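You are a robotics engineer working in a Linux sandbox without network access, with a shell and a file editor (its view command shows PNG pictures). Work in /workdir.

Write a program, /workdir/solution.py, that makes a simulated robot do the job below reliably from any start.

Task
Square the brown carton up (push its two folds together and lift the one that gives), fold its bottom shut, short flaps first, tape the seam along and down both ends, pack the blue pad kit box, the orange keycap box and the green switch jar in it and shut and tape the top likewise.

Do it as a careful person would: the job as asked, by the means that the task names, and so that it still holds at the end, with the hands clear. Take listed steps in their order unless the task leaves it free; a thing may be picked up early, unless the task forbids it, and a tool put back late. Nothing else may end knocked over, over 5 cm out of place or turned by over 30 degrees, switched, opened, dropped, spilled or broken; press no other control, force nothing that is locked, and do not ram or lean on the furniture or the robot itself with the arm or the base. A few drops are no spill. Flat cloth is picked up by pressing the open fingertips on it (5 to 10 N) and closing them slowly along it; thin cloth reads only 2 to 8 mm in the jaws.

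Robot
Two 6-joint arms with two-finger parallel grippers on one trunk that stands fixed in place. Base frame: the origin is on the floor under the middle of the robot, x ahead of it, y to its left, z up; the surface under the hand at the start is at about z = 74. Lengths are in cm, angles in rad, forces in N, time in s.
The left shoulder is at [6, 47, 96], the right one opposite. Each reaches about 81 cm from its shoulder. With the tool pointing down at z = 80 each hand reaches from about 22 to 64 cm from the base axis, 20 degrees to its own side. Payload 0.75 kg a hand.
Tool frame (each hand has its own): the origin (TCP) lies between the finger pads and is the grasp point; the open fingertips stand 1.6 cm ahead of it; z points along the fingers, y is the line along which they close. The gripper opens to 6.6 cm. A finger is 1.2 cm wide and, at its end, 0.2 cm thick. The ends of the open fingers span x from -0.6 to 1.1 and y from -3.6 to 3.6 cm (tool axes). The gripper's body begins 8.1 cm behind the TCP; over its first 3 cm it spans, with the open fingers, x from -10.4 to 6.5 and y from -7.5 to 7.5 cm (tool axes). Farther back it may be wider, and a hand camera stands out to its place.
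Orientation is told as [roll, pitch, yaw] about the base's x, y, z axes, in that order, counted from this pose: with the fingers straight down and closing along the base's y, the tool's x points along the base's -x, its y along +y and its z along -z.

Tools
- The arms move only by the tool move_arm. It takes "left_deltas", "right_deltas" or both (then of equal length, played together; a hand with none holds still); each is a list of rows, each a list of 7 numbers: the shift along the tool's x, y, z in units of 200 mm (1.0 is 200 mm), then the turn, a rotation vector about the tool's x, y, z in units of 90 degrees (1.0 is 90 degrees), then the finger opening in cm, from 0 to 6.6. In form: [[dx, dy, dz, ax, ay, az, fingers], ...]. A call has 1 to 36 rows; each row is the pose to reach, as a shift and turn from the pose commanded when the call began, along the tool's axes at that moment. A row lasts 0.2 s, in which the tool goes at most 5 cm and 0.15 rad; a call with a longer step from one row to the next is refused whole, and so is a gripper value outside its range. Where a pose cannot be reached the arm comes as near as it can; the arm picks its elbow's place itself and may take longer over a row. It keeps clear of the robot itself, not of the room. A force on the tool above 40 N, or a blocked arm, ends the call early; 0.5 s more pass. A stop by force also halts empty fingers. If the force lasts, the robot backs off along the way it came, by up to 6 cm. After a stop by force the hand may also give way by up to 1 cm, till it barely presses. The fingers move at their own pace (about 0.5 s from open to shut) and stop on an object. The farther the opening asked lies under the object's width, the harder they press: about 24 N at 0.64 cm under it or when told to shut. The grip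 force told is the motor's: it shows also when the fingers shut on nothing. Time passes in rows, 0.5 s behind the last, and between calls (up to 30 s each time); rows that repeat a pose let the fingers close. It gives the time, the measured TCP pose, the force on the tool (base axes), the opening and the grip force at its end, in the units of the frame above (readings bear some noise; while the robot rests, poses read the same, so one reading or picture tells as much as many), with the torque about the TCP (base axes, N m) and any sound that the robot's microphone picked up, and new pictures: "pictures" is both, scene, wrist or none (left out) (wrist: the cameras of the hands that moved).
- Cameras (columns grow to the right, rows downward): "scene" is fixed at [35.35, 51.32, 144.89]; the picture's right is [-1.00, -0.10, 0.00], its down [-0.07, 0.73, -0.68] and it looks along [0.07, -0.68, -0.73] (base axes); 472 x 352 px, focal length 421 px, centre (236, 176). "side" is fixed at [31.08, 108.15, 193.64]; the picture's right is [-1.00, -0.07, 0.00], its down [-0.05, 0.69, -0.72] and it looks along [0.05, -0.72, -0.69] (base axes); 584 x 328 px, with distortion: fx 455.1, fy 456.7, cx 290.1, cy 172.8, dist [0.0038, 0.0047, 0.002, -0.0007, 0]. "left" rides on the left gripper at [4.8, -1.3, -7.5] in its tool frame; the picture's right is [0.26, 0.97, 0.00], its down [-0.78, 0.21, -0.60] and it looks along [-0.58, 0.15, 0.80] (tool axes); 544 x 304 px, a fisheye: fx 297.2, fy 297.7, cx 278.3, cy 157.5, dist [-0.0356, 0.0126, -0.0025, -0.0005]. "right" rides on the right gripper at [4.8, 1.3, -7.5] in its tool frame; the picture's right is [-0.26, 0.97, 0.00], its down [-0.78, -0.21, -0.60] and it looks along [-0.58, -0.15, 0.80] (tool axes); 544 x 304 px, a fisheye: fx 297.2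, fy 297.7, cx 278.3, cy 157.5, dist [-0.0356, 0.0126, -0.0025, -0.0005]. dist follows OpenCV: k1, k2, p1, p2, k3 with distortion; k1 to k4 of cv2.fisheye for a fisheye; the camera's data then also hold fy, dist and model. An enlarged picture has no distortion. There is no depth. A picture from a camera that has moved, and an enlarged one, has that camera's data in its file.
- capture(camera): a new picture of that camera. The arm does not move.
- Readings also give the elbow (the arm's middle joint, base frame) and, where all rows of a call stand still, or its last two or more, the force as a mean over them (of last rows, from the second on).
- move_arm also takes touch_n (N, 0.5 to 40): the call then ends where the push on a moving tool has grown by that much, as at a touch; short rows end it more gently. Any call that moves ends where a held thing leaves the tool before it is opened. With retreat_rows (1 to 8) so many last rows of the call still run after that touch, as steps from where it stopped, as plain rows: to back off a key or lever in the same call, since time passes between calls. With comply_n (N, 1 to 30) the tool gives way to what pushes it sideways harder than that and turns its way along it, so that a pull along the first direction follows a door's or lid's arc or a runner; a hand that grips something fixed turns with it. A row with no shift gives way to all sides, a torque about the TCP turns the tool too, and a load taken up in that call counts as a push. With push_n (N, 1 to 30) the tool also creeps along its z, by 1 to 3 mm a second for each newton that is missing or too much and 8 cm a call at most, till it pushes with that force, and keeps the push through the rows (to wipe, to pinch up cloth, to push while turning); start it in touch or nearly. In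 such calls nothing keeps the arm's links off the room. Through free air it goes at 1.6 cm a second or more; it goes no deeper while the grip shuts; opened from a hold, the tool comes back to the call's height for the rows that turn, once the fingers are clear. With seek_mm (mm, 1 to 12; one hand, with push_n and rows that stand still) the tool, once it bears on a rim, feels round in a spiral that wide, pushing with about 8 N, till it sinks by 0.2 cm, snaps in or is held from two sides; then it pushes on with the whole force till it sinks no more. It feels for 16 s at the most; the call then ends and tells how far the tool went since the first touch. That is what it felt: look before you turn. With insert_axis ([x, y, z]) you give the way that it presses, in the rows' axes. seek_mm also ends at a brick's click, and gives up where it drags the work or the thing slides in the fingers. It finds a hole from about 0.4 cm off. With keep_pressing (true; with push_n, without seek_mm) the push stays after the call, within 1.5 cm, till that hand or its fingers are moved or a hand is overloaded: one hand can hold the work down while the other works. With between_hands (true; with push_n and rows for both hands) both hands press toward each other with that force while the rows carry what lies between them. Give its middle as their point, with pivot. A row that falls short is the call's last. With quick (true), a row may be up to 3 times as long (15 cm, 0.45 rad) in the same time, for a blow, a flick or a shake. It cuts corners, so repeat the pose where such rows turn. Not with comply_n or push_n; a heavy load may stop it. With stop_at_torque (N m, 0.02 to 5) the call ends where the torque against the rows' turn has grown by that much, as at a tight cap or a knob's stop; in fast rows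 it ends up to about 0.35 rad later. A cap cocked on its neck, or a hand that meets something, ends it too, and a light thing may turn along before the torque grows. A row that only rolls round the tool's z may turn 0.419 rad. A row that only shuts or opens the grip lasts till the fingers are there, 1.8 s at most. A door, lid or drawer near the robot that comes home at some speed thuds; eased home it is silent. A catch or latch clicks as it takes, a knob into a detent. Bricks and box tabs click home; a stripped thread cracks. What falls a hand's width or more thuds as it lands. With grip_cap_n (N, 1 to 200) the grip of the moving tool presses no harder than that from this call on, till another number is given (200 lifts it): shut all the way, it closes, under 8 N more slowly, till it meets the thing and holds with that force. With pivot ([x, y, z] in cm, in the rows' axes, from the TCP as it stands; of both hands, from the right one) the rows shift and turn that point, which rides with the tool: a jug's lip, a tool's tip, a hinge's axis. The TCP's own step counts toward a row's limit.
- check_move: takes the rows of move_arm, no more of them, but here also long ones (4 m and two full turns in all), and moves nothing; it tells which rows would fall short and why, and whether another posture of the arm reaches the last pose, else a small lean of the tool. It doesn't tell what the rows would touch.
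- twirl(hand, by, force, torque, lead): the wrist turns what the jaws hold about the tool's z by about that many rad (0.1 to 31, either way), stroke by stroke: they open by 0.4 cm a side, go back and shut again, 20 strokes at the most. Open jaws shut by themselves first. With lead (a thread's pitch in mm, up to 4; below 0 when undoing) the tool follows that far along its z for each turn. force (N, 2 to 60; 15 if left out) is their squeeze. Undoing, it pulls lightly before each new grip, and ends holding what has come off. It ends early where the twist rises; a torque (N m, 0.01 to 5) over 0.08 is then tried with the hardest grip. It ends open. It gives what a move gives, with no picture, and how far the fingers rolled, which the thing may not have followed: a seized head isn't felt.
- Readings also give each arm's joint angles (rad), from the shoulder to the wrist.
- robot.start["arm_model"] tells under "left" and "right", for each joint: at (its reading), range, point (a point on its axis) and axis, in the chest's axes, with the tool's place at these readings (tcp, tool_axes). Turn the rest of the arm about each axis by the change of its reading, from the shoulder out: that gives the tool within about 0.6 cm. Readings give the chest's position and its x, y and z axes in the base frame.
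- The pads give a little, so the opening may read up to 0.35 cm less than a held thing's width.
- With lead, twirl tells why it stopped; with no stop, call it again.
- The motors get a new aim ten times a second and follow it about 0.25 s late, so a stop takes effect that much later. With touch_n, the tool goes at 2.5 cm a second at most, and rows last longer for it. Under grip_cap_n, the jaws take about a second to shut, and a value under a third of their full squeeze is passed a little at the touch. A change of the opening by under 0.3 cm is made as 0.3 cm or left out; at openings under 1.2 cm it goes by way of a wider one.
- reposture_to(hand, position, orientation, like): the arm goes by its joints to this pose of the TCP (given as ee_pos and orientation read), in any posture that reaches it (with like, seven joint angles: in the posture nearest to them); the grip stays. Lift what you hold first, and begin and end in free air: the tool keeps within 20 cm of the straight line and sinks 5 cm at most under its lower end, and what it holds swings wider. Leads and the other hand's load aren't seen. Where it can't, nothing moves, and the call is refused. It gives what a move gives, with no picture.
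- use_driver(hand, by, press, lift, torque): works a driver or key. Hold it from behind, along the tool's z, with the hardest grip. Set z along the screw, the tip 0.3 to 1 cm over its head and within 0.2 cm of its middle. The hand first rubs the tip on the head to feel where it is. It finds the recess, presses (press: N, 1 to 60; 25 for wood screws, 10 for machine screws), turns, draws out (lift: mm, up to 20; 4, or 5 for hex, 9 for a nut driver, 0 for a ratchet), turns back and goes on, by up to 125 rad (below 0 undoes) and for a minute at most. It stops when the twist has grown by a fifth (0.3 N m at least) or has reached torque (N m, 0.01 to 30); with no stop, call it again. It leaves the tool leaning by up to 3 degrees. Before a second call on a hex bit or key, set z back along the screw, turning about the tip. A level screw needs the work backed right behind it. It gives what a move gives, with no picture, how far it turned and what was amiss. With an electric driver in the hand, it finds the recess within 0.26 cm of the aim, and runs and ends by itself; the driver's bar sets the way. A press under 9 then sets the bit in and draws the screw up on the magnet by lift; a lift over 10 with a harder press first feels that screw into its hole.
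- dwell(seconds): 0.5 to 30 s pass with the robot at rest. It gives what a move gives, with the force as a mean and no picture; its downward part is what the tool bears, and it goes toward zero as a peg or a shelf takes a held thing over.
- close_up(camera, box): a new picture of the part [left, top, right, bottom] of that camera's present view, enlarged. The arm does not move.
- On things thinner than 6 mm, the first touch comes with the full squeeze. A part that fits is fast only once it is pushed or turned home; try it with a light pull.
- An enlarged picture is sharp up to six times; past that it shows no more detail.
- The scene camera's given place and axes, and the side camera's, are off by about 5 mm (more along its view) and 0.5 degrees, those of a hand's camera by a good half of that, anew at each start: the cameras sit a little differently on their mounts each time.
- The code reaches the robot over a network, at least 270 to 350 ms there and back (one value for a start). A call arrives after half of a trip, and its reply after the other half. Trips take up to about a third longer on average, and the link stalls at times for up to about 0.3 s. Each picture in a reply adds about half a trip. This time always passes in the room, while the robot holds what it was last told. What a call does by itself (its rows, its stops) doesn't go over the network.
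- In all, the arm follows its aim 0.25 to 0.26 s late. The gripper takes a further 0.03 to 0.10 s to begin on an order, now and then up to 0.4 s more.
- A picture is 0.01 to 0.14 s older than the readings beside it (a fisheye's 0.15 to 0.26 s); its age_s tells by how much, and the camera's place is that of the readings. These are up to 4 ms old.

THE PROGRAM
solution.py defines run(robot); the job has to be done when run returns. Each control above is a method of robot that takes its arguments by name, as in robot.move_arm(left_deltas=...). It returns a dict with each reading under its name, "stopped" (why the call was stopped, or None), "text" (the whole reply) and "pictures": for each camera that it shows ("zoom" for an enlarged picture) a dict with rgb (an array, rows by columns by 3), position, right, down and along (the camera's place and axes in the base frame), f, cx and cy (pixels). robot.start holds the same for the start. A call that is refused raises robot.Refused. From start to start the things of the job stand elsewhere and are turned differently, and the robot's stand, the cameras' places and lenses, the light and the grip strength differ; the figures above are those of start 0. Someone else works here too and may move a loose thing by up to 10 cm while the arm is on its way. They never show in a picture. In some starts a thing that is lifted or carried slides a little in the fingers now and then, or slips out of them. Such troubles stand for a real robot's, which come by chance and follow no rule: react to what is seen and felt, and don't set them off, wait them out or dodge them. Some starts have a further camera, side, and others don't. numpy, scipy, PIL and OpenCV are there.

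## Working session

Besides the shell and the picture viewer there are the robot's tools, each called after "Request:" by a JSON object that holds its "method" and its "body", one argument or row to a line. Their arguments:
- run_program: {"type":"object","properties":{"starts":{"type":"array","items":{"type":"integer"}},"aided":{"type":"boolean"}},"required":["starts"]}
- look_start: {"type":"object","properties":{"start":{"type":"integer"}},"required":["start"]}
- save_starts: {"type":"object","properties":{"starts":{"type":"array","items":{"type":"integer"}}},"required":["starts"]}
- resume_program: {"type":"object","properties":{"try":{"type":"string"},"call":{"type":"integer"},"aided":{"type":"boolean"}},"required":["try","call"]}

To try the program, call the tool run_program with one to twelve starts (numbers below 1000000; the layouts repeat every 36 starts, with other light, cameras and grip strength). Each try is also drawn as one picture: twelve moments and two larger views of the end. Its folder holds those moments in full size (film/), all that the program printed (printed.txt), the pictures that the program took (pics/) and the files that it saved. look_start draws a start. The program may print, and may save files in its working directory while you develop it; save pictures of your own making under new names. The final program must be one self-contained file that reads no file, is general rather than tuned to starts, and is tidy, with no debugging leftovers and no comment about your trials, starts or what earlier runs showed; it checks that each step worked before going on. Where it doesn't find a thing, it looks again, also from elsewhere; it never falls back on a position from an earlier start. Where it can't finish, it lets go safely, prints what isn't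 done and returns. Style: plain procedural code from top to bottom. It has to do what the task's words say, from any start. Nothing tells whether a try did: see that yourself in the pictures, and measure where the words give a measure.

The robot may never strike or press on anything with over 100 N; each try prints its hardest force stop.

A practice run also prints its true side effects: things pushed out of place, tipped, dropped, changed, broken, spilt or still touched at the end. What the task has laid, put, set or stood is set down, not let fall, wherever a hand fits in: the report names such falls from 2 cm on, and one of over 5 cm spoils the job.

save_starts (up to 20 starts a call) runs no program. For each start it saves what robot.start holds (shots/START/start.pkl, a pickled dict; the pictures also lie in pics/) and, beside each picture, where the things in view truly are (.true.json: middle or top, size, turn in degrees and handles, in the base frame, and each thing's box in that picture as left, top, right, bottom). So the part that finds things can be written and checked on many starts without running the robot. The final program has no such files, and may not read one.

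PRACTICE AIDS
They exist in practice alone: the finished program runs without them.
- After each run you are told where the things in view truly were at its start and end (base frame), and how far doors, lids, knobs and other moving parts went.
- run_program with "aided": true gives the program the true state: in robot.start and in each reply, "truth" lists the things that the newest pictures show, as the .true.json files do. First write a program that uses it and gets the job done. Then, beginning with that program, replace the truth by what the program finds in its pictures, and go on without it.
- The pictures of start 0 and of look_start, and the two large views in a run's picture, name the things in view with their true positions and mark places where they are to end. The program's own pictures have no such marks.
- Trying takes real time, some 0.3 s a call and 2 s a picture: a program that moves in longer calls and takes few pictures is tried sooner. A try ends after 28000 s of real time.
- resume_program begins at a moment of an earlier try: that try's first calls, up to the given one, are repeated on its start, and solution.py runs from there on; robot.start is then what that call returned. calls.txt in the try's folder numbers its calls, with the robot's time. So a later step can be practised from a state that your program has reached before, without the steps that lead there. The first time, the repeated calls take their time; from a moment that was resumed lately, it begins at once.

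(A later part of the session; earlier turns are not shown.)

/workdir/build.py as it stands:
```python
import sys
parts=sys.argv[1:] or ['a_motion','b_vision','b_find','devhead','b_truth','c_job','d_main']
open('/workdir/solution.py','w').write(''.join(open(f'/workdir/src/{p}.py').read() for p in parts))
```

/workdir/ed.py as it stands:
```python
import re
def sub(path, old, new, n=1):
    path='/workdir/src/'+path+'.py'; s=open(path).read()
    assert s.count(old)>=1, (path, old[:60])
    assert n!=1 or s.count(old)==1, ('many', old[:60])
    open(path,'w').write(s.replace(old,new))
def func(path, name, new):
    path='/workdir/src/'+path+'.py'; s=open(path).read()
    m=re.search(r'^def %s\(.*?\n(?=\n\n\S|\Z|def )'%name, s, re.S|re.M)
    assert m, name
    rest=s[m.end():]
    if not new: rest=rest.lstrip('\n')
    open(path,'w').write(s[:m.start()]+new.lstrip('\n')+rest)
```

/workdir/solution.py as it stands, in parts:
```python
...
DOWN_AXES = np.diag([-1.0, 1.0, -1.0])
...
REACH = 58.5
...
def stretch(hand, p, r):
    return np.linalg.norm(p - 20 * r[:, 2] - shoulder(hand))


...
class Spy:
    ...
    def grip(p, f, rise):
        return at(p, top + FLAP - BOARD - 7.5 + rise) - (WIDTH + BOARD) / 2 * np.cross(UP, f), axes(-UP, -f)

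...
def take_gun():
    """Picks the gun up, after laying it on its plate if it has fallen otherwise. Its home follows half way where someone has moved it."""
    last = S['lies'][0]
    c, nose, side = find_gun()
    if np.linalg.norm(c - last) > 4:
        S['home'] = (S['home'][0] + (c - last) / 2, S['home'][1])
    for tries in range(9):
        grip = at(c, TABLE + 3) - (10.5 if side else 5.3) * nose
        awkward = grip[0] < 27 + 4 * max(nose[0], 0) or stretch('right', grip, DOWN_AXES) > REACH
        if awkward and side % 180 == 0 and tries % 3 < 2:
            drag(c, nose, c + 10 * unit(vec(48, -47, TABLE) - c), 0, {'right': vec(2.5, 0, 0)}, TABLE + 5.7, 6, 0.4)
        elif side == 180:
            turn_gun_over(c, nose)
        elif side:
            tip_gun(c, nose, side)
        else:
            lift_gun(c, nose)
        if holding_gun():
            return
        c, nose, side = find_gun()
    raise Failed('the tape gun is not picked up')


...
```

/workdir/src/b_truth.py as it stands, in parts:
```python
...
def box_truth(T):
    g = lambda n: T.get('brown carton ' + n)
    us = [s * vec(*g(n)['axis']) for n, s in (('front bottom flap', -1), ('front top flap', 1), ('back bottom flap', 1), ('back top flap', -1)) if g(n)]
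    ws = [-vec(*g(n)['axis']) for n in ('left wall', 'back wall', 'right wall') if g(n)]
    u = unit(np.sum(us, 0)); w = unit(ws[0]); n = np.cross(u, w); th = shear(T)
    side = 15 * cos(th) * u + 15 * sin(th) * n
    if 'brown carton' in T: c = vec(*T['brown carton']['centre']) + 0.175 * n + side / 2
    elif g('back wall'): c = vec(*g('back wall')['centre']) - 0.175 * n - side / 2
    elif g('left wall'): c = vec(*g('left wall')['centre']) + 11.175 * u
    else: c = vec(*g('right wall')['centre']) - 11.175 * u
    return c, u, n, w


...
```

View /tmp/sheet.png

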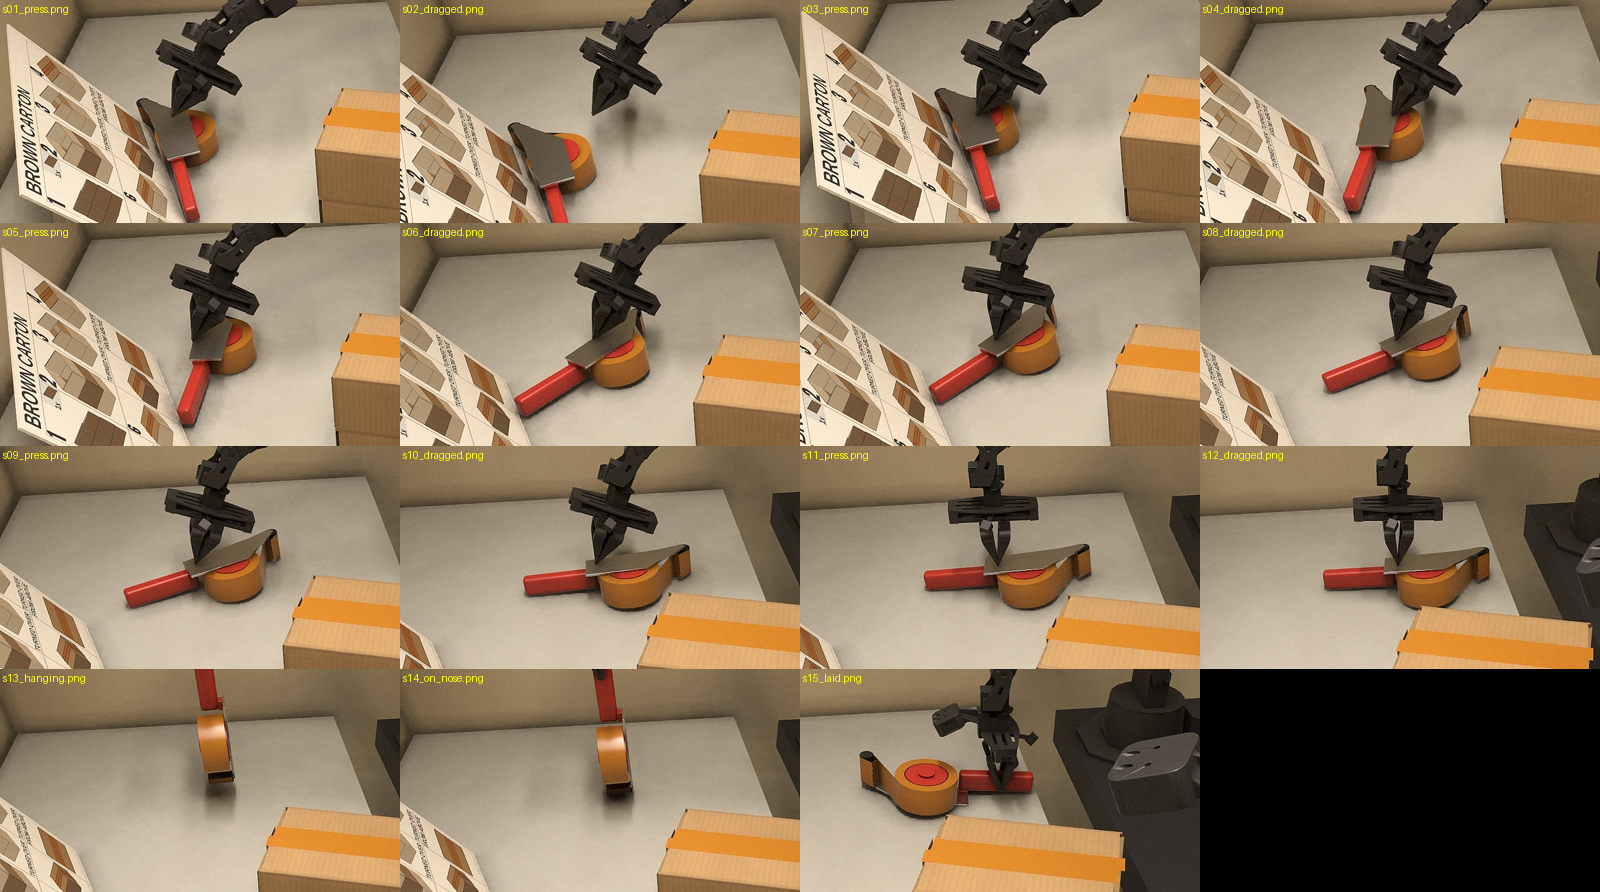

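```bash
cd /workdir; cat > /tmp/e5.py <<'EOF'
from ed import *
sub('c_job', "for tries in range(9):", "for tries in range(14):")
sub('c_job', """        awkward = grip[0] < 27 + 4 * max(nose[0], 0) or stretch('right', grip, DOWN_AXES) > REACH
        if awkward and side % 180 == 0 and tries % 3 < 2:
""", """        beyond = stretch('right', grip, DOWN_AXES) - REACH
        awkward = grip[0] < 27 + 4 * max(nose[0], 0) or beyond > 0
        if awkward and side % 180 == 0 and (tries % 3 < 2 or beyond > 4):
""")
EOF
PYTHONPATH=. python3 /tmp/e5.py; sed -i 's/^    u = unit(np.sum(us, 0)); w = unit/    u = unit(np.sum(us, 0) + 1e-12); w = unit/' src/b_truth.py; python3 build.py; cp solution.py /tmp/dev_106.py
```

```text
(no output)
```

Request:
{"method": "run_program", "body": {
  "starts": [220,221,222,223,224,225,226,227,228,229,230,231]
}}

```text
start 220: the program ran to its end; ended at 2191 s after 1243 calls; force stops 0; side effects: none; picture: runs/106_start220/film.png
truly, at the start (base frame, cm): brown carton middle [48.6, -23.3, 74.2], turned -118.0 degrees; blue pad kit box middle [36.0, 4.7, 75.9], turned -84.0 degrees; brown carton inside top [44.7, -21.2, 81.8], turned -118.0 degrees; orange keycap box middle [46.4, 7.5, 75.3], turned -100.0 degrees; green switch jar middle [57.5, 4.5, 76.2], turned -88.0 degrees; brown carton back bottom flap middle [33.7, -32.3, 75.1], turned to 0.0 degrees (shut 90.0, open 0.0); brown carton back wall middle [41.5, -36.5, 75.1], turned to 178.0 degrees (shut 90.0, open 0.0); brown carton right bottom flap middle [32.3, -35.6, 74.4], turned to -0.0 degrees (shut 90.0, open 0.0); brown carton front bottom flap middle [40.8, -19.1, 74.2], turned to 0.0 degrees (shut 90.0, open 0.0); brown carton back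 top flap middle [49.3, -40.7, 75.1], turned to 0.0 degrees (shut 90.0, open 0.0); brown carton left bottom flap middle [42.8, -16.2, 74.8], turned to 0.0 degrees (shut 90.0, open 0.0); brown carton left wall middle [50.2, -20.2, 74.8], turned to 2.0 degrees (shut 90.0, open 0.0); brown carton front top flap middle [56.4, -27.5, 74.2], turned to 0.0 degrees (shut 90.0, open 0.0); brown carton left top flap middle [57.7, -24.3, 74.8], turned to 0.0 degrees (shut 90.0, open 0.0); leaflet middle [75.5, -23.6, 87.3], turned -107.0 degrees
truly, at the end (base frame, cm): brown carton middle [38.1, 5.4, 79.2], turned -11.0 degrees; blue pad kit box middle [42.8, -3.1, 76.6], turned 79.0 degrees; orange keycap box middle [30.1, -0.7, 76.0], turned 79.0 degrees; green switch jar middle [36.2, -0.8, 76.6], turned 39.0 degrees; brown carton front top flap middle [37.3, 1.6, 84.3], turned to 90.3 degrees (shut 90.0, open 0.0); brown carton left top flap middle [29.3, -0.7, 83.9], turned to 90.0 degrees (shut 90.0, open 0.0); green cable middle [38.8, 38.5, 74.3]; brown carton back top flap middle [35.8, -5.9, 84.3], turned to 90.3 degrees (shut 90.0, open 0.0); brown carton back wall middle [35.0, -9.7, 79.2], turned to 89.9 degrees (shut 90.0, open 0.0); brown carton left wall middle [25.6, 0.0, 79.2], turned to 90.1 degrees (shut 90.0, open 0.0); green plug middle [48.4, 33.5, 74.5], turned -90.0 degrees; brown carton right top flap middle [43.8, -3.6, 83.9], turned to 90.0 degrees (shut 90.0, open 0.0); green plug middle [48.4, 43.5, 74.5], turned -90.0 degrees; brown carton left bottom flap middle [29.3, -0.7, 74.5], turned to 89.7 degrees (shut 90.0, open 0.0); brown carton front bottom flap middle [37.3, 1.6, 74.2], turned to 90.0 degrees (shut 90.0, open 0.0)
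truly, parts that move: brown carton back bottom flap turns from 90 (shut) to 0 (open) degrees: 0 at the start, -4.3 to 90.3 on the way, 90 at the end; brown carton back wall turns from 90 (shut) to 0 (open) degrees: 178 at the start, 45 to 178 on the way, 89.9 at the end; brown carton right bottom flap turns from 90 (shut) to 0 (open) degrees: -0 at the start, -0 to 153.7 on the way, 89.7 at the end; brown carton front bottom flap turns from 90 (shut) to 0 (open) degrees: 0 at the start, -6.1 to 90.2 on the way, 90 at the end; brown carton back top flap turns from 90 (shut) to 0 (open) degrees: 0 at the start, -74.3 to 90.3 on the way, 90.3 at the end; brown carton left bottom flap turns from 90 (shut) to 0 (open) degrees: 0 at the start, 0 to 149.7 on the way, 89.7 at the end; brown carton left wall turns from 90 (shut) to 0 (open) degrees: 2 at the start, 2 to 135 on the way, 90.1 at the end; brown carton front top flap turns from 90 (shut) to 0 (open) degrees: 0 at the start, -63.4 to 90.3 on the way, 90.3 at the end
The carton is packed, shut and taped.

start 221: the program ran to its end; ended at 2039 s after 1128 calls; force stops 0; side effects: none; picture: runs/106_start221/film.png
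truly, at the start (base frame, cm): brown carton middle [36.0, -18.3, 74.2], turned -83.0 degrees; blue pad kit box middle [28.0, 12.1, 75.9], turned 65.0 degrees; brown carton inside top [31.6, -18.9, 81.8], turned -83.0 degrees; orange keycap box middle [39.2, 3.7, 75.3], turned 95.0 degrees; green switch jar middle [46.9, 8.1, 76.2], turned -68.0 degrees; brown carton back top flap middle [46.6, -32.2, 75.1], turned to 0.0 degrees (shut 90.0, open 0.0); brown carton back wall middle [37.7, -33.2, 75.1], turned to 178.0 degrees (shut 90.0, open 0.0); brown carton left wall middle [35.6, -14.9, 74.8], turned to 2.0 degrees (shut 90.0, open 0.0); leaflet middle [66.0, -17.8, 87.3], turned -102.0 degrees; brown carton front top flap middle [44.8, -17.3, 74.2], turned to 0.0 degrees (shut 90.0, open 0.0); brown carton left top flap middle [44.0, -13.9, 74.8], turned to 0.0 degrees (shut 90.0, open 0.0); brown carton back bottom flap middle [28.9, -34.3, 75.1], turned to 0.0 degrees (shut 90.0, open 0.0); brown carton left bottom flap middle [27.2, -15.8, 74.8], turned to 0.0 degrees (shut 90.0, open 0.0); brown carton right bottom flap middle [29.7, -37.7, 74.4], turned to -0.0 degrees (shut 90.0, open 0.0); brown carton front bottom flap middle [27.2, -19.4, 74.2], turned to 0.0 degrees (shut 90.0, open 0.0); red tape gun middle [47.8, -56.2, 76.9], turned -25.0 degrees
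truly, at the end (base frame, cm): brown carton middle [37.9, 4.7, 79.2], turned -12.0 degrees; blue pad kit box middle [42.7, -4.0, 76.6], turned -104.0 degrees; green switch jar middle [36.5, -1.3, 76.6], turned 61.0 degrees; brown carton front top flap middle [37.1, 0.9, 84.3], turned to 90.3 degrees (shut 90.0, open 0.0); green plug middle [38.4, 38.5, 74.5], turned -90.0 degrees; brown carton back top flap middle [35.7, -6.7, 84.3], turned to 90.3 degrees (shut 90.0, open 0.0); brown carton left top flap middle [29.2, -1.3, 83.9], turned to 90.0 degrees (shut 90.0, open 0.0); green cable middle [28.8, 43.5, 74.3]; brown carton back wall middle [35.0, -10.4, 79.2], turned to 90.9 degrees (shut 90.0, open 0.0); brown carton left wall middle [25.5, -0.6, 79.2], turned to 89.1 degrees (shut 90.0, open 0.0); green plug middle [38.4, 48.5, 74.5], turned -90.0 degrees; brown carton right top flap middle [43.6, -4.4, 83.9], turned to 90.0 degrees (shut 90.0, open 0.0); second keyboard half middle [49.8, 43.7, 76.1], turned -90.0 degrees; brown carton front bottom flap middle [37.1, 0.9, 74.2], turned to 90.0 degrees (shut 90.0, open 0.0); blue plug middle [38.1, 53.2, 74.4], turned -90.0 degrees; red tape gun middle [47.3, -54.4, 76.9], turned -19.0 degrees
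truly, parts that move: brown carton back top flap turns from 90 (shut) to 0 (open) degrees: 0 at the start, -73.3 to 90.3 on the way, 90.3 at the end; brown carton back wall turns from 90 (shut) to 0 (open) degrees: 178 at the start, 45 to 178 on the way, 90.9 at the end; brown carton left wall turns from 90 (shut) to 0 (open) degrees: 2 at the start, 2 to 135 on the way, 89.1 at the end; brown carton front top flap turns from 90 (shut) to 0 (open) degrees: 0 at the start, -71.4 to 90.4 on the way, 90.3 at the end; brown carton left top flap turns from 90 (shut) to 0 (open) degrees: 0 at the start, 0 to 146.4 on the way, 90 at the end; brown carton back bottom flap turns from 90 (shut) to 0 (open) degrees: 0 at the start, -6.9 to 90.3 on the way, 90 at the end; brown carton left bottom flap turns from 90 (shut) to 0 (open) degrees: 0 at the start, 0 to 153.3 on the way, 89.7 at the end; brown carton right bottom flap turns from 90 (shut) to 0 (open) degrees: -0 at the start, -0.1 to 149.9 on the way, 89.7 at the end
The carton is packed, shut and taped.

start 222: the program ran to its end; ended at 1870 s after 1066 calls; force stops 0; side effects: none; picture: runs/106_start222/film.png
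truly, at the start (base frame, cm): brown carton middle [47.3, -4.0, 74.2], turned -90.0 degrees; blue pad kit box middle [37.4, 24.0, 75.9], turned 142.0 degrees; brown carton inside top [42.8, -4.0, 81.8], turned -90.0 degrees; orange keycap box middle [49.8, 21.0, 75.3], turned -90.0 degrees; green switch jar middle [60.3, 19.0, 76.2], turned -90.0 degrees; brown carton back bottom flap middle [38.4, -19.0, 75.1], turned to 0.0 degrees (shut 90.0, open 0.0); brown carton front bottom flap middle [38.4, -4.0, 74.2], turned to 0.0 degrees (shut 90.0, open 0.0); brown carton right bottom flap middle [38.8, -22.5, 74.4], turned to -0.0 degrees (shut 90.0, open 0.0); brown carton left bottom flap middle [38.8, -0.5, 74.8], turned to 0.0 degrees (shut 90.0, open 0.0); brown carton back wall middle [47.3, -19.0, 75.1], turned to 178.0 degrees (shut 90.0, open 0.0); brown carton right wall middle [47.3, -22.5, 74.4], turned to 2.0 degrees (shut 90.0, open 0.0); brown carton left wall middle [47.3, -0.5, 74.8], turned to 2.0 degrees (shut 90.0, open 0.0); green plug middle [48.4, 48.5, 74.5], turned -90.0 degrees; brown carton back top flap middle [56.2, -19.0, 75.1], turned to 0.0 degrees (shut 90.0, open 0.0); brown carton front top flap middle [56.2, -4.0, 74.2], turned to 0.0 degrees (shut 90.0, open 0.0); brown carton right top flap middle [55.8, -22.5, 74.4], turned to -0.0 degrees (shut 90.0, open 0.0)
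truly, at the end (base frame, cm): brown carton middle [37.9, 5.6, 79.2], turned -12.0 degrees; blue pad kit box middle [42.6, -2.7, 76.6], turned -103.0 degrees; orange keycap box middle [29.8, 0.5, 76.0], turned 75.0 degrees; green switch jar middle [36.6, 1.0, 76.6], turned 15.0 degrees; brown carton front top flap middle [37.2, 1.9, 84.3], turned to 90.3 degrees (shut 90.0, open 0.0); brown carton left top flap middle [29.1, -0.4, 83.9], turned to 90.0 degrees (shut 90.0, open 0.0); brown carton back top flap middle [35.5, -5.7, 84.3], turned to 90.3 degrees (shut 90.0, open 0.0); brown carton back wall middle [34.7, -9.4, 79.2], turned to 89.8 degrees (shut 90.0, open 0.0); brown carton left wall middle [25.4, 0.4, 79.2], turned to 90.2 degrees (shut 90.0, open 0.0); red tape gun middle [49.4, -42.6, 76.9], turned -8.0 degrees; brown carton right top flap middle [43.5, -3.4, 83.9], turned to 90.0 degrees (shut 90.0, open 0.0); brown carton left bottom flap middle [29.1, -0.4, 74.5], turned to 89.7 degrees (shut 90.0, open 0.0); brown carton front bottom flap middle [37.1, 1.9, 74.2], turned to 90.0 degrees (shut 90.0, open 0.0); brown carton back bottom flap middle [35.5, -5.7, 74.2], turned to 90.0 degrees (shut 90.0, open 0.0)
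truly, parts that move: brown carton back bottom flap turns from 90 (shut) to 0 (open) degrees: 0 at the start, -3.5 to 90.3 on the way, 90 at the end; brown carton front bottom flap turns from 90 (shut) to 0 (open) degrees: 0 at the start, -5 to 90.3 on the way, 90 at the end; brown carton right bottom flap turns from 90 (shut) to 0 (open) degrees: -0 at the start, -0 to 149.7 on the way, 89.7 at the end; brown carton left bottom flap turns from 90 (shut) to 0 (open) degrees: 0 at the start, 0 to 149.9 on the way, 89.7 at the end; brown carton back wall turns from 90 (shut) to 0 (open) degrees: 178 at the start, 45 to 178 on the way, 89.8 at the end; brown carton right wall turns from 90 (shut) to 0 (open) degrees: 2 at the start, 2 to 135 on the way, 90.2 at the end; brown carton left wall turns from 90 (shut) to 0 (open) degrees: 2 at the start, 2 to 135 on the way, 90.2 at the end; brown carton back top flap turns from 90 (shut) to 0 (open) degrees: 0 at the start, -68.8 to 90.3 on the way, 90.3 at the end
The carton is packed, shut and taped.

start 223: the program ran to its end; ended at 2192 s after 1247 calls; force stops 0; side effects: none; picture: runs/106_start223/film.png
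truly, at the start (base frame, cm): brown carton middle [37.3, -19.0, 74.2], turned -90.0 degrees; blue pad kit box middle [26.1, 2.5, 75.9], turned -118.0 degrees; brown carton inside top [32.8, -19.0, 81.8], turned -90.0 degrees; orange keycap box middle [42.1, 8.0, 75.3], turned 95.0 degrees; green switch jar middle [50.3, 4.0, 76.2], turned -90.0 degrees; brown carton left wall middle [37.3, -15.5, 74.8], turned to 2.0 degrees (shut 90.0, open 0.0); brown carton left bottom flap middle [28.8, -15.5, 74.8], turned to 0.0 degrees (shut 90.0, open 0.0); brown carton front bottom flap middle [28.4, -19.0, 74.2], turned to 0.0 degrees (shut 90.0, open 0.0); brown carton back wall middle [37.3, -34.0, 75.1], turned to 178.0 degrees (shut 90.0, open 0.0); brown carton back bottom flap middle [28.4, -34.0, 75.1], turned to 0.0 degrees (shut 90.0, open 0.0); brown carton left top flap middle [45.8, -15.5, 74.8], turned to 0.0 degrees (shut 90.0, open 0.0); brown carton front top flap middle [46.2, -19.0, 74.2], turned to 0.0 degrees (shut 90.0, open 0.0); brown carton back top flap middle [46.2, -34.0, 75.1], turned to 0.0 degrees (shut 90.0, open 0.0); brown carton right wall middle [37.3, -37.5, 74.4], turned to 2.0 degrees (shut 90.0, open 0.0); brown carton right bottom flap middle [28.8, -37.5, 74.4], turned to -0.0 degrees (shut 90.0, open 0.0); green plug middle [38.4, 33.5, 74.5], turned -90.0 degrees
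truly, at the end (base frame, cm): brown carton middle [37.1, 4.6, 79.2], turned -8.0 degrees; blue pad kit box middle [41.5, -3.3, 76.6], turned 81.0 degrees; orange keycap box middle [29.9, -1.9, 76.0], turned -100.0 degrees; green switch jar middle [35.3, -0.5, 76.6], turned 40.0 degrees; green cable middle [28.8, 38.5, 74.3]; green plug middle [38.4, 33.5, 74.5], turned -90.0 degrees; brown carton front top flap middle [36.5, 0.8, 84.3], turned to 90.3 degrees (shut 90.0, open 0.0); brown carton back top flap middle [35.4, -6.8, 84.3], turned to 90.3 degrees (shut 90.0, open 0.0); brown carton left top flap middle [28.7, -1.9, 83.9], turned to 90.0 degrees (shut 90.0, open 0.0); brown carton back wall middle [34.9, -10.6, 79.2], turned to 90.1 degrees (shut 90.0, open 0.0); green plug middle [38.4, 43.5, 74.5], turned -90.0 degrees; brown carton left wall middle [24.9, -1.4, 79.2], turned to 89.9 degrees (shut 90.0, open 0.0); second keyboard half middle [49.8, 38.7, 76.1], turned -90.0 degrees; blue plug middle [38.1, 48.2, 74.4], turned -90.0 degrees; brown carton right top flap middle [43.3, -4.1, 83.9], turned to 90.0 degrees (shut 90.0, open 0.0); red tape gun middle [38.8, -57.0, 76.9], turned -7.0 degrees
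truly, parts that move: brown carton left wall turns from 90 (shut) to 0 (open) degrees: 2 at the start, 2 to 135 on the way, 89.9 at the end; brown carton left bottom flap turns from 90 (shut) to 0 (open) degrees: 0 at the start, 0 to 152 on the way, 89.7 at the end; brown carton front bottom flap turns from 90 (shut) to 0 (open) degrees: 0 at the start, -2.1 to 90.4 on the way, 90 at the end; brown carton back wall turns from 90 (shut) to 0 (open) degrees: 178 at the start, 45 to 178 on the way, 90.1 at the end; brown carton back bottom flap turns from 90 (shut) to 0 (open) degrees: 0 at the start, -1.5 to 90.4 on the way, 90 at the end; brown carton left top flap turns from 90 (shut) to 0 (open) degrees: 0 at the start, 0 to 144.8 on the way, 90 at the end; brown carton front top flap turns from 90 (shut) to 0 (open) degrees: 0 at the start, -64.9 to 90.6 on the way, 90.3 at the end; brown carton back top flap turns from 90 (shut) to 0 (open) degrees: 0 at the start, -63.6 to 90.6 on the way, 90.3 at the end
The carton is packed, shut and taped.

start 224: the program ran to its end; ended at 2074 s after 1146 calls; force stops 1, the hardest at 40 N; side effects: none; picture: runs/106_start224/film.png
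truly, at the start (base frame, cm): brown carton middle [37.8, -6.9, 74.2], turned -85.0 degrees; blue pad kit box middle [25.6, 20.2, 75.9], turned -115.0 degrees; brown carton inside top [33.3, -7.3, 81.8], turned -85.0 degrees; orange keycap box middle [39.9, 13.1, 75.3], turned -15.0 degrees; green switch jar middle [51.8, 12.1, 76.2], turned -82.0 degrees; brown carton front bottom flap middle [28.9, -7.7, 74.2], turned to 0.0 degrees (shut 90.0, open 0.0); brown carton left bottom flap middle [29.0, -4.1, 74.8], turned to 0.0 degrees (shut 90.0, open 0.0); brown carton left wall middle [37.4, -3.4, 74.8], turned to 2.0 degrees (shut 90.0, open 0.0); brown carton back bottom flap middle [30.3, -22.6, 75.1], turned to 0.0 degrees (shut 90.0, open 0.0); brown carton back wall middle [39.1, -21.8, 75.1], turned to 178.0 degrees (shut 90.0, open 0.0); brown carton left top flap middle [45.9, -2.6, 74.8], turned to 0.0 degrees (shut 90.0, open 0.0); brown carton front top flap middle [46.6, -6.1, 74.2], turned to 0.0 degrees (shut 90.0, open 0.0); brown carton right bottom flap middle [31.0, -26.1, 74.4], turned to -0.0 degrees (shut 90.0, open 0.0); brown carton right wall middle [39.4, -25.3, 74.4], turned to 2.0 degrees (shut 90.0, open 0.0); brown carton back top flap middle [48.0, -21.0, 75.1], turned to 0.0 degrees (shut 90.0, open 0.0); brown carton right top flap middle [47.9, -24.5, 74.4], turned to -0.0 degrees (shut 90.0, open 0.0)
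truly, at the end (base frame, cm): brown carton middle [38.2, 5.6, 79.2], turned -16.0 degrees; blue pad kit box middle [42.3, -3.3, 76.6], turned 74.0 degrees; orange keycap box middle [30.2, -0.1, 76.0], turned 74.0 degrees; brown carton front top flap middle [37.1, 1.9, 84.3], turned to 90.3 degrees (shut 90.0, open 0.0); brown carton left top flap middle [29.0, 0.2, 83.9], turned to 90.0 degrees (shut 90.0, open 0.0); red tape gun middle [38.0, -48.1, 76.9], turned 2.0 degrees; brown carton back top flap middle [35.1, -5.6, 84.3], turned to 90.3 degrees (shut 90.0, open 0.0); brown carton back wall middle [34.1, -9.2, 79.2], turned to 90.5 degrees (shut 90.0, open 0.0); brown carton left wall middle [25.4, 1.2, 79.2], turned to 89.5 degrees (shut 90.0, open 0.0); green cable middle [28.8, 48.5, 74.3]; brown carton right top flap middle [43.2, -3.9, 83.9], turned to 90.0 degrees (shut 90.0, open 0.0); brown carton left bottom flap middle [29.0, 0.2, 74.5], turned to 89.7 degrees (shut 90.0, open 0.0); brown carton front bottom flap middle [37.1, 1.9, 74.2], turned to 90.0 degrees (shut 90.0, open 0.0)
truly, parts that move: brown carton front bottom flap turns from 90 (shut) to 0 (open) degrees: 0 at the start, -5.1 to 90.3 on the way, 90 at the end; brown carton left bottom flap turns from 90 (shut) to 0 (open) degrees: 0 at the start, 0 to 151.7 on the way, 89.7 at the end; brown carton left wall turns from 90 (shut) to 0 (open) degrees: 2 at the start, 2 to 135 on the way, 89.5 at the end; brown carton back bottom flap turns from 90 (shut) to 0 (open) degrees: 0 at the start, -6.1 to 90.3 on the way, 90 at the end; brown carton back wall turns from 90 (shut) to 0 (open) degrees: 178 at the start, 45 to 178 on the way, 90.5 at the end; brown carton left top flap turns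 from 90 (shut) to 0 (open) degrees: 0 at the start, -3 to 145.7 on the way, 90 at the end; brown carton front top flap turns from 90 (shut) to 0 (open) degrees: 0 at the start, -66.1 to 90.3 on the way, 90.3 at the end; brown carton right bottom flap turns from 90 (shut) to 0 (open) degrees: -0 at the start, -0 to 154.5 on the way, 89.7 at the end
The carton is packed, shut and taped.

start 225: the program ran to its end; ended at 1841 s after 1004 calls; force stops 0; side effects: none; picture: runs/106_start225/film.png
truly, at the start (base frame, cm): brown carton middle [43.0, -13.8, 74.2], turned -82.0 degrees; blue pad kit box middle [32.2, 11.7, 75.9], turned 48.0 degrees; brown carton inside top [38.6, -14.4, 81.8], turned -82.0 degrees; orange keycap box middle [45.2, 23.0, 75.3], turned 100.0 degrees; green switch jar middle [55.0, 14.0, 76.2], turned -85.0 degrees; brown carton front bottom flap middle [34.2, -15.1, 74.2], turned to 0.0 degrees (shut 90.0, open 0.0); brown carton back bottom flap middle [36.4, -29.9, 75.1], turned to 0.0 degrees (shut 90.0, open 0.0); brown carton left bottom flap middle [34.1, -11.6, 74.8], turned to 0.0 degrees (shut 90.0, open 0.0); brown carton back wall middle [45.2, -28.6, 75.1], turned to 178.0 degrees (shut 90.0, open 0.0); brown carton left wall middle [42.5, -10.3, 74.8], turned to 2.0 degrees (shut 90.0, open 0.0); brown carton right bottom flap middle [37.3, -33.3, 74.4], turned to -0.0 degrees (shut 90.0, open 0.0); brown carton right wall middle [45.7, -32.1, 74.4], turned to 2.0 degrees (shut 90.0, open 0.0); brown carton left top flap middle [50.9, -9.1, 74.8], turned to 0.0 degrees (shut 90.0, open 0.0); brown carton front top flap middle [51.8, -12.5, 74.2], turned to 0.0 degrees (shut 90.0, open 0.0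); brown carton back top flap middle [54.0, -27.3, 75.1], turned to 0.0 degrees (shut 90.0, open 0.0); brown carton right top flap middle [54.1, -30.9, 74.4], turned to -0.0 degrees (shut 90.0, open 0.0)
truly, at the end (base frame, cm): brown carton middle [38.0, 5.0, 79.2], turned -10.0 degrees; blue pad kit box middle [43.1, -2.9, 76.6], turned -99.0 degrees; orange keycap box middle [30.7, -2.3, 76.0], turned -96.0 degrees; green switch jar middle [36.4, -0.5, 76.6], turned 25.0 degrees; brown carton front top flap middle [37.3, 1.2, 84.3], turned to 90.3 degrees (shut 90.0, open 0.0); brown carton back top flap middle [36.2, -6.4, 84.3], turned to 90.3 degrees (shut 90.0, open 0.0); brown carton left top flap middle [29.5, -1.3, 83.9], turned to 90.0 degrees (shut 90.0, open 0.0); brown carton back wall middle [35.6, -10.2, 79.2], turned to 90.7 degrees (shut 90.0, open 0.0); brown carton left wall middle [25.7, -0.7, 79.2], turned to 89.3 degrees (shut 90.0, open 0.0); green cable middle [33.8, 48.5, 74.3]; green plug middle [43.4, 43.5, 74.5], turned -90.0 degrees; brown carton right top flap middle [44.0, -3.8, 83.9], turned to 90.0 degrees (shut 90.0, open 0.0); brown carton front bottom flap middle [37.3, 1.2, 74.2], turned to 90.0 degrees (shut 90.0, open 0.0); red tape gun middle [47.2, -52.4, 76.9], turned -11.0 degrees; brown carton left bottom flap middle [29.5, -1.3, 74.5], turned to 89.7 degrees (shut 90.0, open 0.0); brown carton back bottom flap middle [36.2, -6.4, 74.2], turned to 90.0 degrees (shut 90.0, open 0.0)
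truly, parts that move: brown carton front bottom flap turns from 90 (shut) to 0 (open) degrees: 0 at the start, -4 to 90.3 on the way, 90 at the end; brown carton back bottom flap turns from 90 (shut) to 0 (open) degrees: 0 at the start, -4 to 90.3 on the way, 90 at the end; brown carton left bottom flap turns from 90 (shut) to 0 (open) degrees: 0 at the start, 0 to 150.9 on the way, 89.7 at the end; brown carton back wall turns from 90 (shut) to 0 (open) degrees: 178 at the start, 45 to 178 on the way, 90.7 at the end; brown carton left wall turns from 90 (shut) to 0 (open) degrees: 2 at the start, 2 to 135 on the way, 89.3 at the end; brown carton right bottom flap turns from 90 (shut) to 0 (open) degrees: -0 at the start, -0 to 151.5 on the way, 89.7 at the end; brown carton right wall turns from 90 (shut) to 0 (open) degrees: 2 at the start, 2 to 135 on the way, 89.3 at the end; brown carton left top flap turns from 90 (shut) to 0 (open) degrees: 0 at the start, -1.8 to 142.6 on the way, 90 at the end
The carton is packed, shut and taped.

start 226: the program ran to its end; ended at 2201 s after 1183 calls; force stops 0; side effects: none; picture: runs/106_start226/film.png
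truly, at the start (base frame, cm): brown carton middle [46.0, -11.9, 74.2], turned -116.0 degrees; blue pad kit box middle [32.7, 10.2, 75.9], turned -163.0 degrees; brown carton inside top [42.0, -9.9, 81.8], turned -116.0 degrees; orange keycap box middle [46.0, 21.6, 75.3], turned -169.0 degrees; green switch jar middle [51.9, 11.8, 76.2], turned -123.0 degrees; brown carton back wall middle [39.4, -25.4, 75.1], turned to 178.0 degrees (shut 90.0, open 0.0); brown carton back bottom flap middle [31.5, -21.4, 75.1], turned to 0.0 degrees (shut 90.0, open 0.0); brown carton right wall middle [37.9, -28.5, 74.4], turned to 2.0 degrees (shut 90.0, open 0.0); brown carton back top flap middle [47.4, -29.3, 75.1], turned to 0.0 degrees (shut 90.0, open 0.0); brown carton right bottom flap middle [30.3, -24.8, 74.4], turned to -0.0 degrees (shut 90.0, open 0.0); brown carton front bottom flap middle [38.1, -8.0, 74.2], turned to 0.0 degrees (shut 90.0, open 0.0); brown carton left wall middle [47.6, -8.7, 74.8], turned to 2.0 degrees (shut 90.0, open 0.0); brown carton right top flap middle [45.5, -32.2, 74.4], turned to -0.0 degrees (shut 90.0, open 0.0); brown carton left bottom flap middle [40.0, -5.0, 74.8], turned to 0.0 degrees (shut 90.0, open 0.0); brown carton front top flap middle [54.0, -15.8, 74.2], turned to 0.0 degrees (shut 90.0, open 0.0); brown carton left top flap middle [55.2, -12.5, 74.8], turned to 0.0 degrees (shut 90.0, open 0.0)
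truly, at the end (base frame, cm): brown carton middle [38.8, 5.3, 79.2], turned -19.0 degrees; blue pad kit box middle [41.7, -4.4, 76.6], turned -110.0 degrees; brown carton left top flap middle [29.3, 0.4, 83.9], turned to 90.0 degrees (shut 90.0, open 0.0); brown carton front top flap middle [37.5, 1.6, 84.3], turned to 90.3 degrees (shut 90.0, open 0.0); brown carton back top flap middle [34.9, -5.6, 84.3], turned to 90.3 degrees (shut 90.0, open 0.0); brown carton back wall middle [33.7, -9.2, 79.2], turned to 89.8 degrees (shut 90.0, open 0.0); brown carton left wall middle [25.7, 1.6, 79.2], turned to 90.2 degrees (shut 90.0, open 0.0); green cable middle [33.8, 48.5, 74.3]; green plug middle [43.4, 43.5, 74.5], turned -90.0 degrees; brown carton right top flap middle [43.2, -4.4, 83.9], turned to 90.0 degrees (shut 90.0, open 0.0); brown carton left bottom flap middle [29.3, 0.4, 74.5], turned to 89.7 degrees (shut 90.0, open 0.0); red tape gun middle [44.7, -53.2, 76.9], turned -25.0 degrees; brown carton front bottom flap middle [37.5, 1.6, 74.2], turned to 90.0 degrees (shut 90.0, open 0.0); brown carton back bottom flap middle [34.9, -5.6, 74.2], turned to 90.0 degrees (shut 90.0, open 0.0)
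truly, parts that move: brown carton back wall turns from 90 (shut) to 0 (open) degrees: 178 at the start, 45.2 to 178 on the way, 89.8 at the end; brown carton back bottom flap turns from 90 (shut) to 0 (open) degrees: 0 at the start, -3.6 to 90.3 on the way, 90 at the end; brown carton right wall turns from 90 (shut) to 0 (open) degrees: 2 at the start, 2 to 134.8 on the way, 90.2 at the end; brown carton back top flap turns from 90 (shut) to 0 (open) degrees: 0 at the start, -64.6 to 90.3 on the way, 90.3 at the end; brown carton right bottom flap turns from 90 (shut) to 0 (open) degrees: -0 at the start, -0 to 151.2 on the way, 89.7 at the end; brown carton front bottom flap turns from 90 (shut) to 0 (open) degrees: 0 at the start, -4 to 90.3 on the way, 90 at the end; brown carton left wall turns from 90 (shut) to 0 (open) degrees: 2 at the start, 2 to 134.8 on the way, 90.2 at the end; brown carton right top flap turns from 90 (shut) to 0 (open) degrees: -0 at the start, -0 to 130.2 on the way, 90 at the end
The carton is packed, shut and taped.

start 227: the program ran to its end; ended at 2051 s after 1096 calls; force stops 1, the hardest at 54 N; side effects: none; picture: runs/106_start227/film.png
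truly, at the start (base frame, cm): brown carton middle [40.8, -8.8, 74.2], turned -103.0 degrees; blue pad kit box middle [26.4, 14.6, 75.9], turned -97.0 degrees; brown carton inside top [36.5, -7.8, 81.8], turned -103.0 degrees; orange keycap box middle [36.5, 20.3, 75.3], turned -96.0 degrees; green switch jar middle [49.9, 14.7, 76.2], turned -107.0 degrees; brown carton left bottom flap middle [33.3, -3.5, 74.8], turned to 0.0 degrees (shut 90.0, open 0.0); brown carton back bottom flap middle [28.8, -21.5, 75.1], turned to 0.0 degrees (shut 90.0, open 0.0); brown carton front bottom flap middle [32.1, -6.9, 74.2], turned to 0.0 degrees (shut 90.0, open 0.0); brown carton left wall middle [41.6, -5.4, 74.8], turned to 2.0 degrees (shut 90.0, open 0.0); brown carton back wall middle [37.5, -23.5, 75.1], turned to 178.0 degrees (shut 90.0, open 0.0); brown carton right bottom flap middle [28.4, -25.0, 74.4], turned to -0.0 degrees (shut 90.0, open 0.0); brown carton left top flap middle [49.9, -7.3, 74.8], turned to 0.0 degrees (shut 90.0, open 0.0); brown carton back top flap middle [46.2, -25.4, 75.1], turned to 0.0 degrees (shut 90.0, open 0.0); brown carton front top flap middle [49.5, -10.8, 74.2], turned to 0.0 degrees (shut 90.0, open 0.0); green plug middle [38.4, 43.5, 74.5], turned -90.0 degrees; leaflet middle [66.8, -2.7, 87.3], turned -85.0 degrees
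truly, at the end (base frame, cm): brown carton middle [37.9, 5.6, 79.2], turned -14.0 degrees; blue pad kit box middle [42.1, -3.6, 76.6], turned 77.0 degrees; orange keycap box middle [29.9, -0.9, 76.0], turned -101.0 degrees; green switch jar middle [36.2, -0.3, 76.6], turned -1.0 degrees; brown carton front top flap middle [37.0, 1.9, 84.3], turned to 90.3 degrees (shut 90.0, open 0.0); brown carton left top flap middle [29.0, 0.0, 83.9], turned to 90.0 degrees (shut 90.0, open 0.0); brown carton back top flap middle [35.2, -5.7, 84.3], turned to 90.3 degrees (shut 90.0, open 0.0); brown carton back wall middle [34.3, -9.3, 79.2], turned to 90.8 degrees (shut 90.0, open 0.0); brown carton left wall middle [25.3, 0.9, 79.2], turned to 89.2 degrees (shut 90.0, open 0.0); green plug middle [38.4, 43.5, 74.5], turned -90.0 degrees; green cable middle [28.8, 48.5, 74.3]; brown carton right top flap middle [43.2, -3.8, 83.9], turned to 90.0 degrees (shut 90.0, open 0.0); red tape gun middle [49.1, -49.7, 76.9], turned -9.0 degrees; brown carton front bottom flap middle [37.0, 1.9, 74.2], turned to 90.0 degrees (shut 90.0, open 0.0); green plug middle [38.4, 53.5, 74.5], turned -90.0 degrees; brown carton back bottom flap middle [35.2, -5.7, 74.2], turned to 90.0 degrees (shut 90.0, open 0.0)
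truly, parts that move: brown carton left bottom flap turns from 90 (shut) to 0 (open) degrees: 0 at the start, 0 to 149.2 on the way, 89.7 at the end; brown carton back bottom flap turns from 90 (shut) to 0 (open) degrees: 0 at the start, -4.4 to 90.3 on the way, 90 at the end; brown carton front bottom flap turns from 90 (shut) to 0 (open) degrees: 0 at the start, -3.9 to 90.3 on the way, 90 at the end; brown carton left wall turns from 90 (shut) to 0 (open) degrees: 2 at the start, 2 to 135 on the way, 89.2 at the end; brown carton back wall turns from 90 (shut) to 0 (open) degrees: 178 at the start, 45 to 178 on the way, 90.8 at the end; brown carton right bottom flap turns from 90 (shut) to 0 (open) degrees: -0 at the start, -0 to 152.9 on the way, 89.7 at the end; brown carton left top flap turns from 90 (shut) to 0 (open) degrees: 0 at the start, -1.7 to 149 on the way, 90 at the end; brown carton back top flap turns from 90 (shut) to 0 (open) degrees: 0 at the start, -65.5 to 90.3 on the way, 90.3 at the end
The carton is packed, shut and taped.

start 228: the program ran to its end; ended at 1997 s after 1128 calls; force stops 0; side effects: none; picture: runs/106_start228/film.png
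truly, at the start (base frame, cm): brown carton middle [43.1, -11.8, 74.2], turned -73.0 degrees; blue pad kit box middle [31.2, 10.4, 75.9], turned -75.0 degrees; brown carton inside top [38.8, -13.1, 81.8], turned -73.0 degrees; orange keycap box middle [42.0, 14.3, 75.3], turned -89.0 degrees; green switch jar middle [55.4, 6.4, 76.2], turned -58.0 degrees; brown carton back bottom flap middle [38.9, -28.7, 75.1], turned to 0.0 degrees (shut 90.0, open 0.0); brown carton front bottom flap middle [34.6, -14.4, 74.2], turned to 0.0 degrees (shut 90.0, open 0.0); brown carton left bottom flap middle [34.0, -10.9, 74.8], turned to 0.0 degrees (shut 90.0, open 0.0); brown carton back wall middle [47.4, -26.2, 75.1], turned to 178.0 degrees (shut 90.0, open 0.0); brown carton left wall middle [42.1, -8.4, 74.8], turned to 2.0 degrees (shut 90.0, open 0.0); brown carton right bottom flap middle [40.3, -32.0, 74.4], turned to -0.0 degrees (shut 90.0, open 0.0); brown carton right wall middle [48.4, -29.6, 74.4], turned to 2.0 degrees (shut 90.0, open 0.0); brown carton back top flap middle [55.9, -23.6, 75.1], turned to 0.0 degrees (shut 90.0, open 0.0); brown carton front top flap middle [51.6, -9.3, 74.2], turned to 0.0 degrees (shut 90.0, open 0.0); brown carton left top flap middle [50.2, -6.0, 74.8], turned to 0.0 degrees (shut 90.0, open 0.0); leaflet middle [73.2, -12.1, 87.3], turned -87.0 degrees
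truly, at the end (base frame, cm): brown carton middle [37.9, 3.7, 79.2], turned -12.0 degrees; blue pad kit box middle [43.0, -5.4, 76.6], turned -102.0 degrees; orange keycap box middle [30.9, -3.0, 76.0], turned 79.0 degrees; green switch jar middle [36.9, -2.4, 76.6], turned 71.0 degrees; brown carton back top flap middle [35.9, -7.7, 84.3], turned to 90.3 degrees (shut 90.0, open 0.0); brown carton back wall middle [35.2, -11.4, 79.2], turned to 91.6 degrees (shut 90.0, open 0.0); brown carton front top flap middle [37.1, -0.1, 84.3], turned to 90.3 degrees (shut 90.0, open 0.0); brown carton left top flap middle [29.3, -2.3, 83.9], turned to 90.0 degrees (shut 90.0, open 0.0); green cable middle [33.8, 43.5, 74.3]; green plug middle [43.4, 38.5, 74.5], turned -90.0 degrees; brown carton right top flap middle [43.7, -5.5, 83.9], turned to 90.0 degrees (shut 90.0, open 0.0); brown carton left wall middle [25.6, -1.6, 79.2], turned to 88.4 degrees (shut 90.0, open 0.0); green plug middle [43.4, 48.5, 74.5], turned -90.0 degrees; red tape gun middle [48.2, -53.2, 76.9], turned 13.0 degrees; brown carton back bottom flap middle [35.9, -7.7, 74.2], turned to 90.0 degrees (shut 90.0, open 0.0); brown carton front bottom flap middle [37.1, -0.1, 74.2], turned to 90.0 degrees (shut 90.0, open 0.0)
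truly, parts that move: brown carton back bottom flap turns from 90 (shut) to 0 (open) degrees: 0 at the start, -3.1 to 90.3 on the way, 90 at the end; brown carton front bottom flap turns from 90 (shut) to 0 (open) degrees: 0 at the start, -3.5 to 90.3 on the way, 90 at the end; brown carton left bottom flap turns from 90 (shut) to 0 (open) degrees: 0 at the start, 0 to 152.6 on the way, 89.7 at the end; brown carton back wall turns from 90 (shut) to 0 (open) degrees: 178 at the start, 45 to 178 on the way, 91.6 at the end; brown carton left wall turns from 90 (shut) to 0 (open) degrees: 2 at the start, 2 to 135 on the way, 88.4 at the end; brown carton right bottom flap turns from 90 (shut) to 0 (open) degrees: -0 at the start, -0 to 147.7 on the way, 89.7 at the end; brown carton right wall turns from 90 (shut) to 0 (open) degrees: 2 at the start, 2 to 135 on the way, 88.4 at the end; brown carton back top flap turns from 90 (shut) to 0 (open) degrees: 0 at the start, -68.2 to 90.3 on the way, 90.3 at the end
The carton is packed, shut and taped.

start 229: the program ran to its end; ended at 2014 s after 1110 calls; force stops 0; side effects: none; picture: runs/106_start229/film.png
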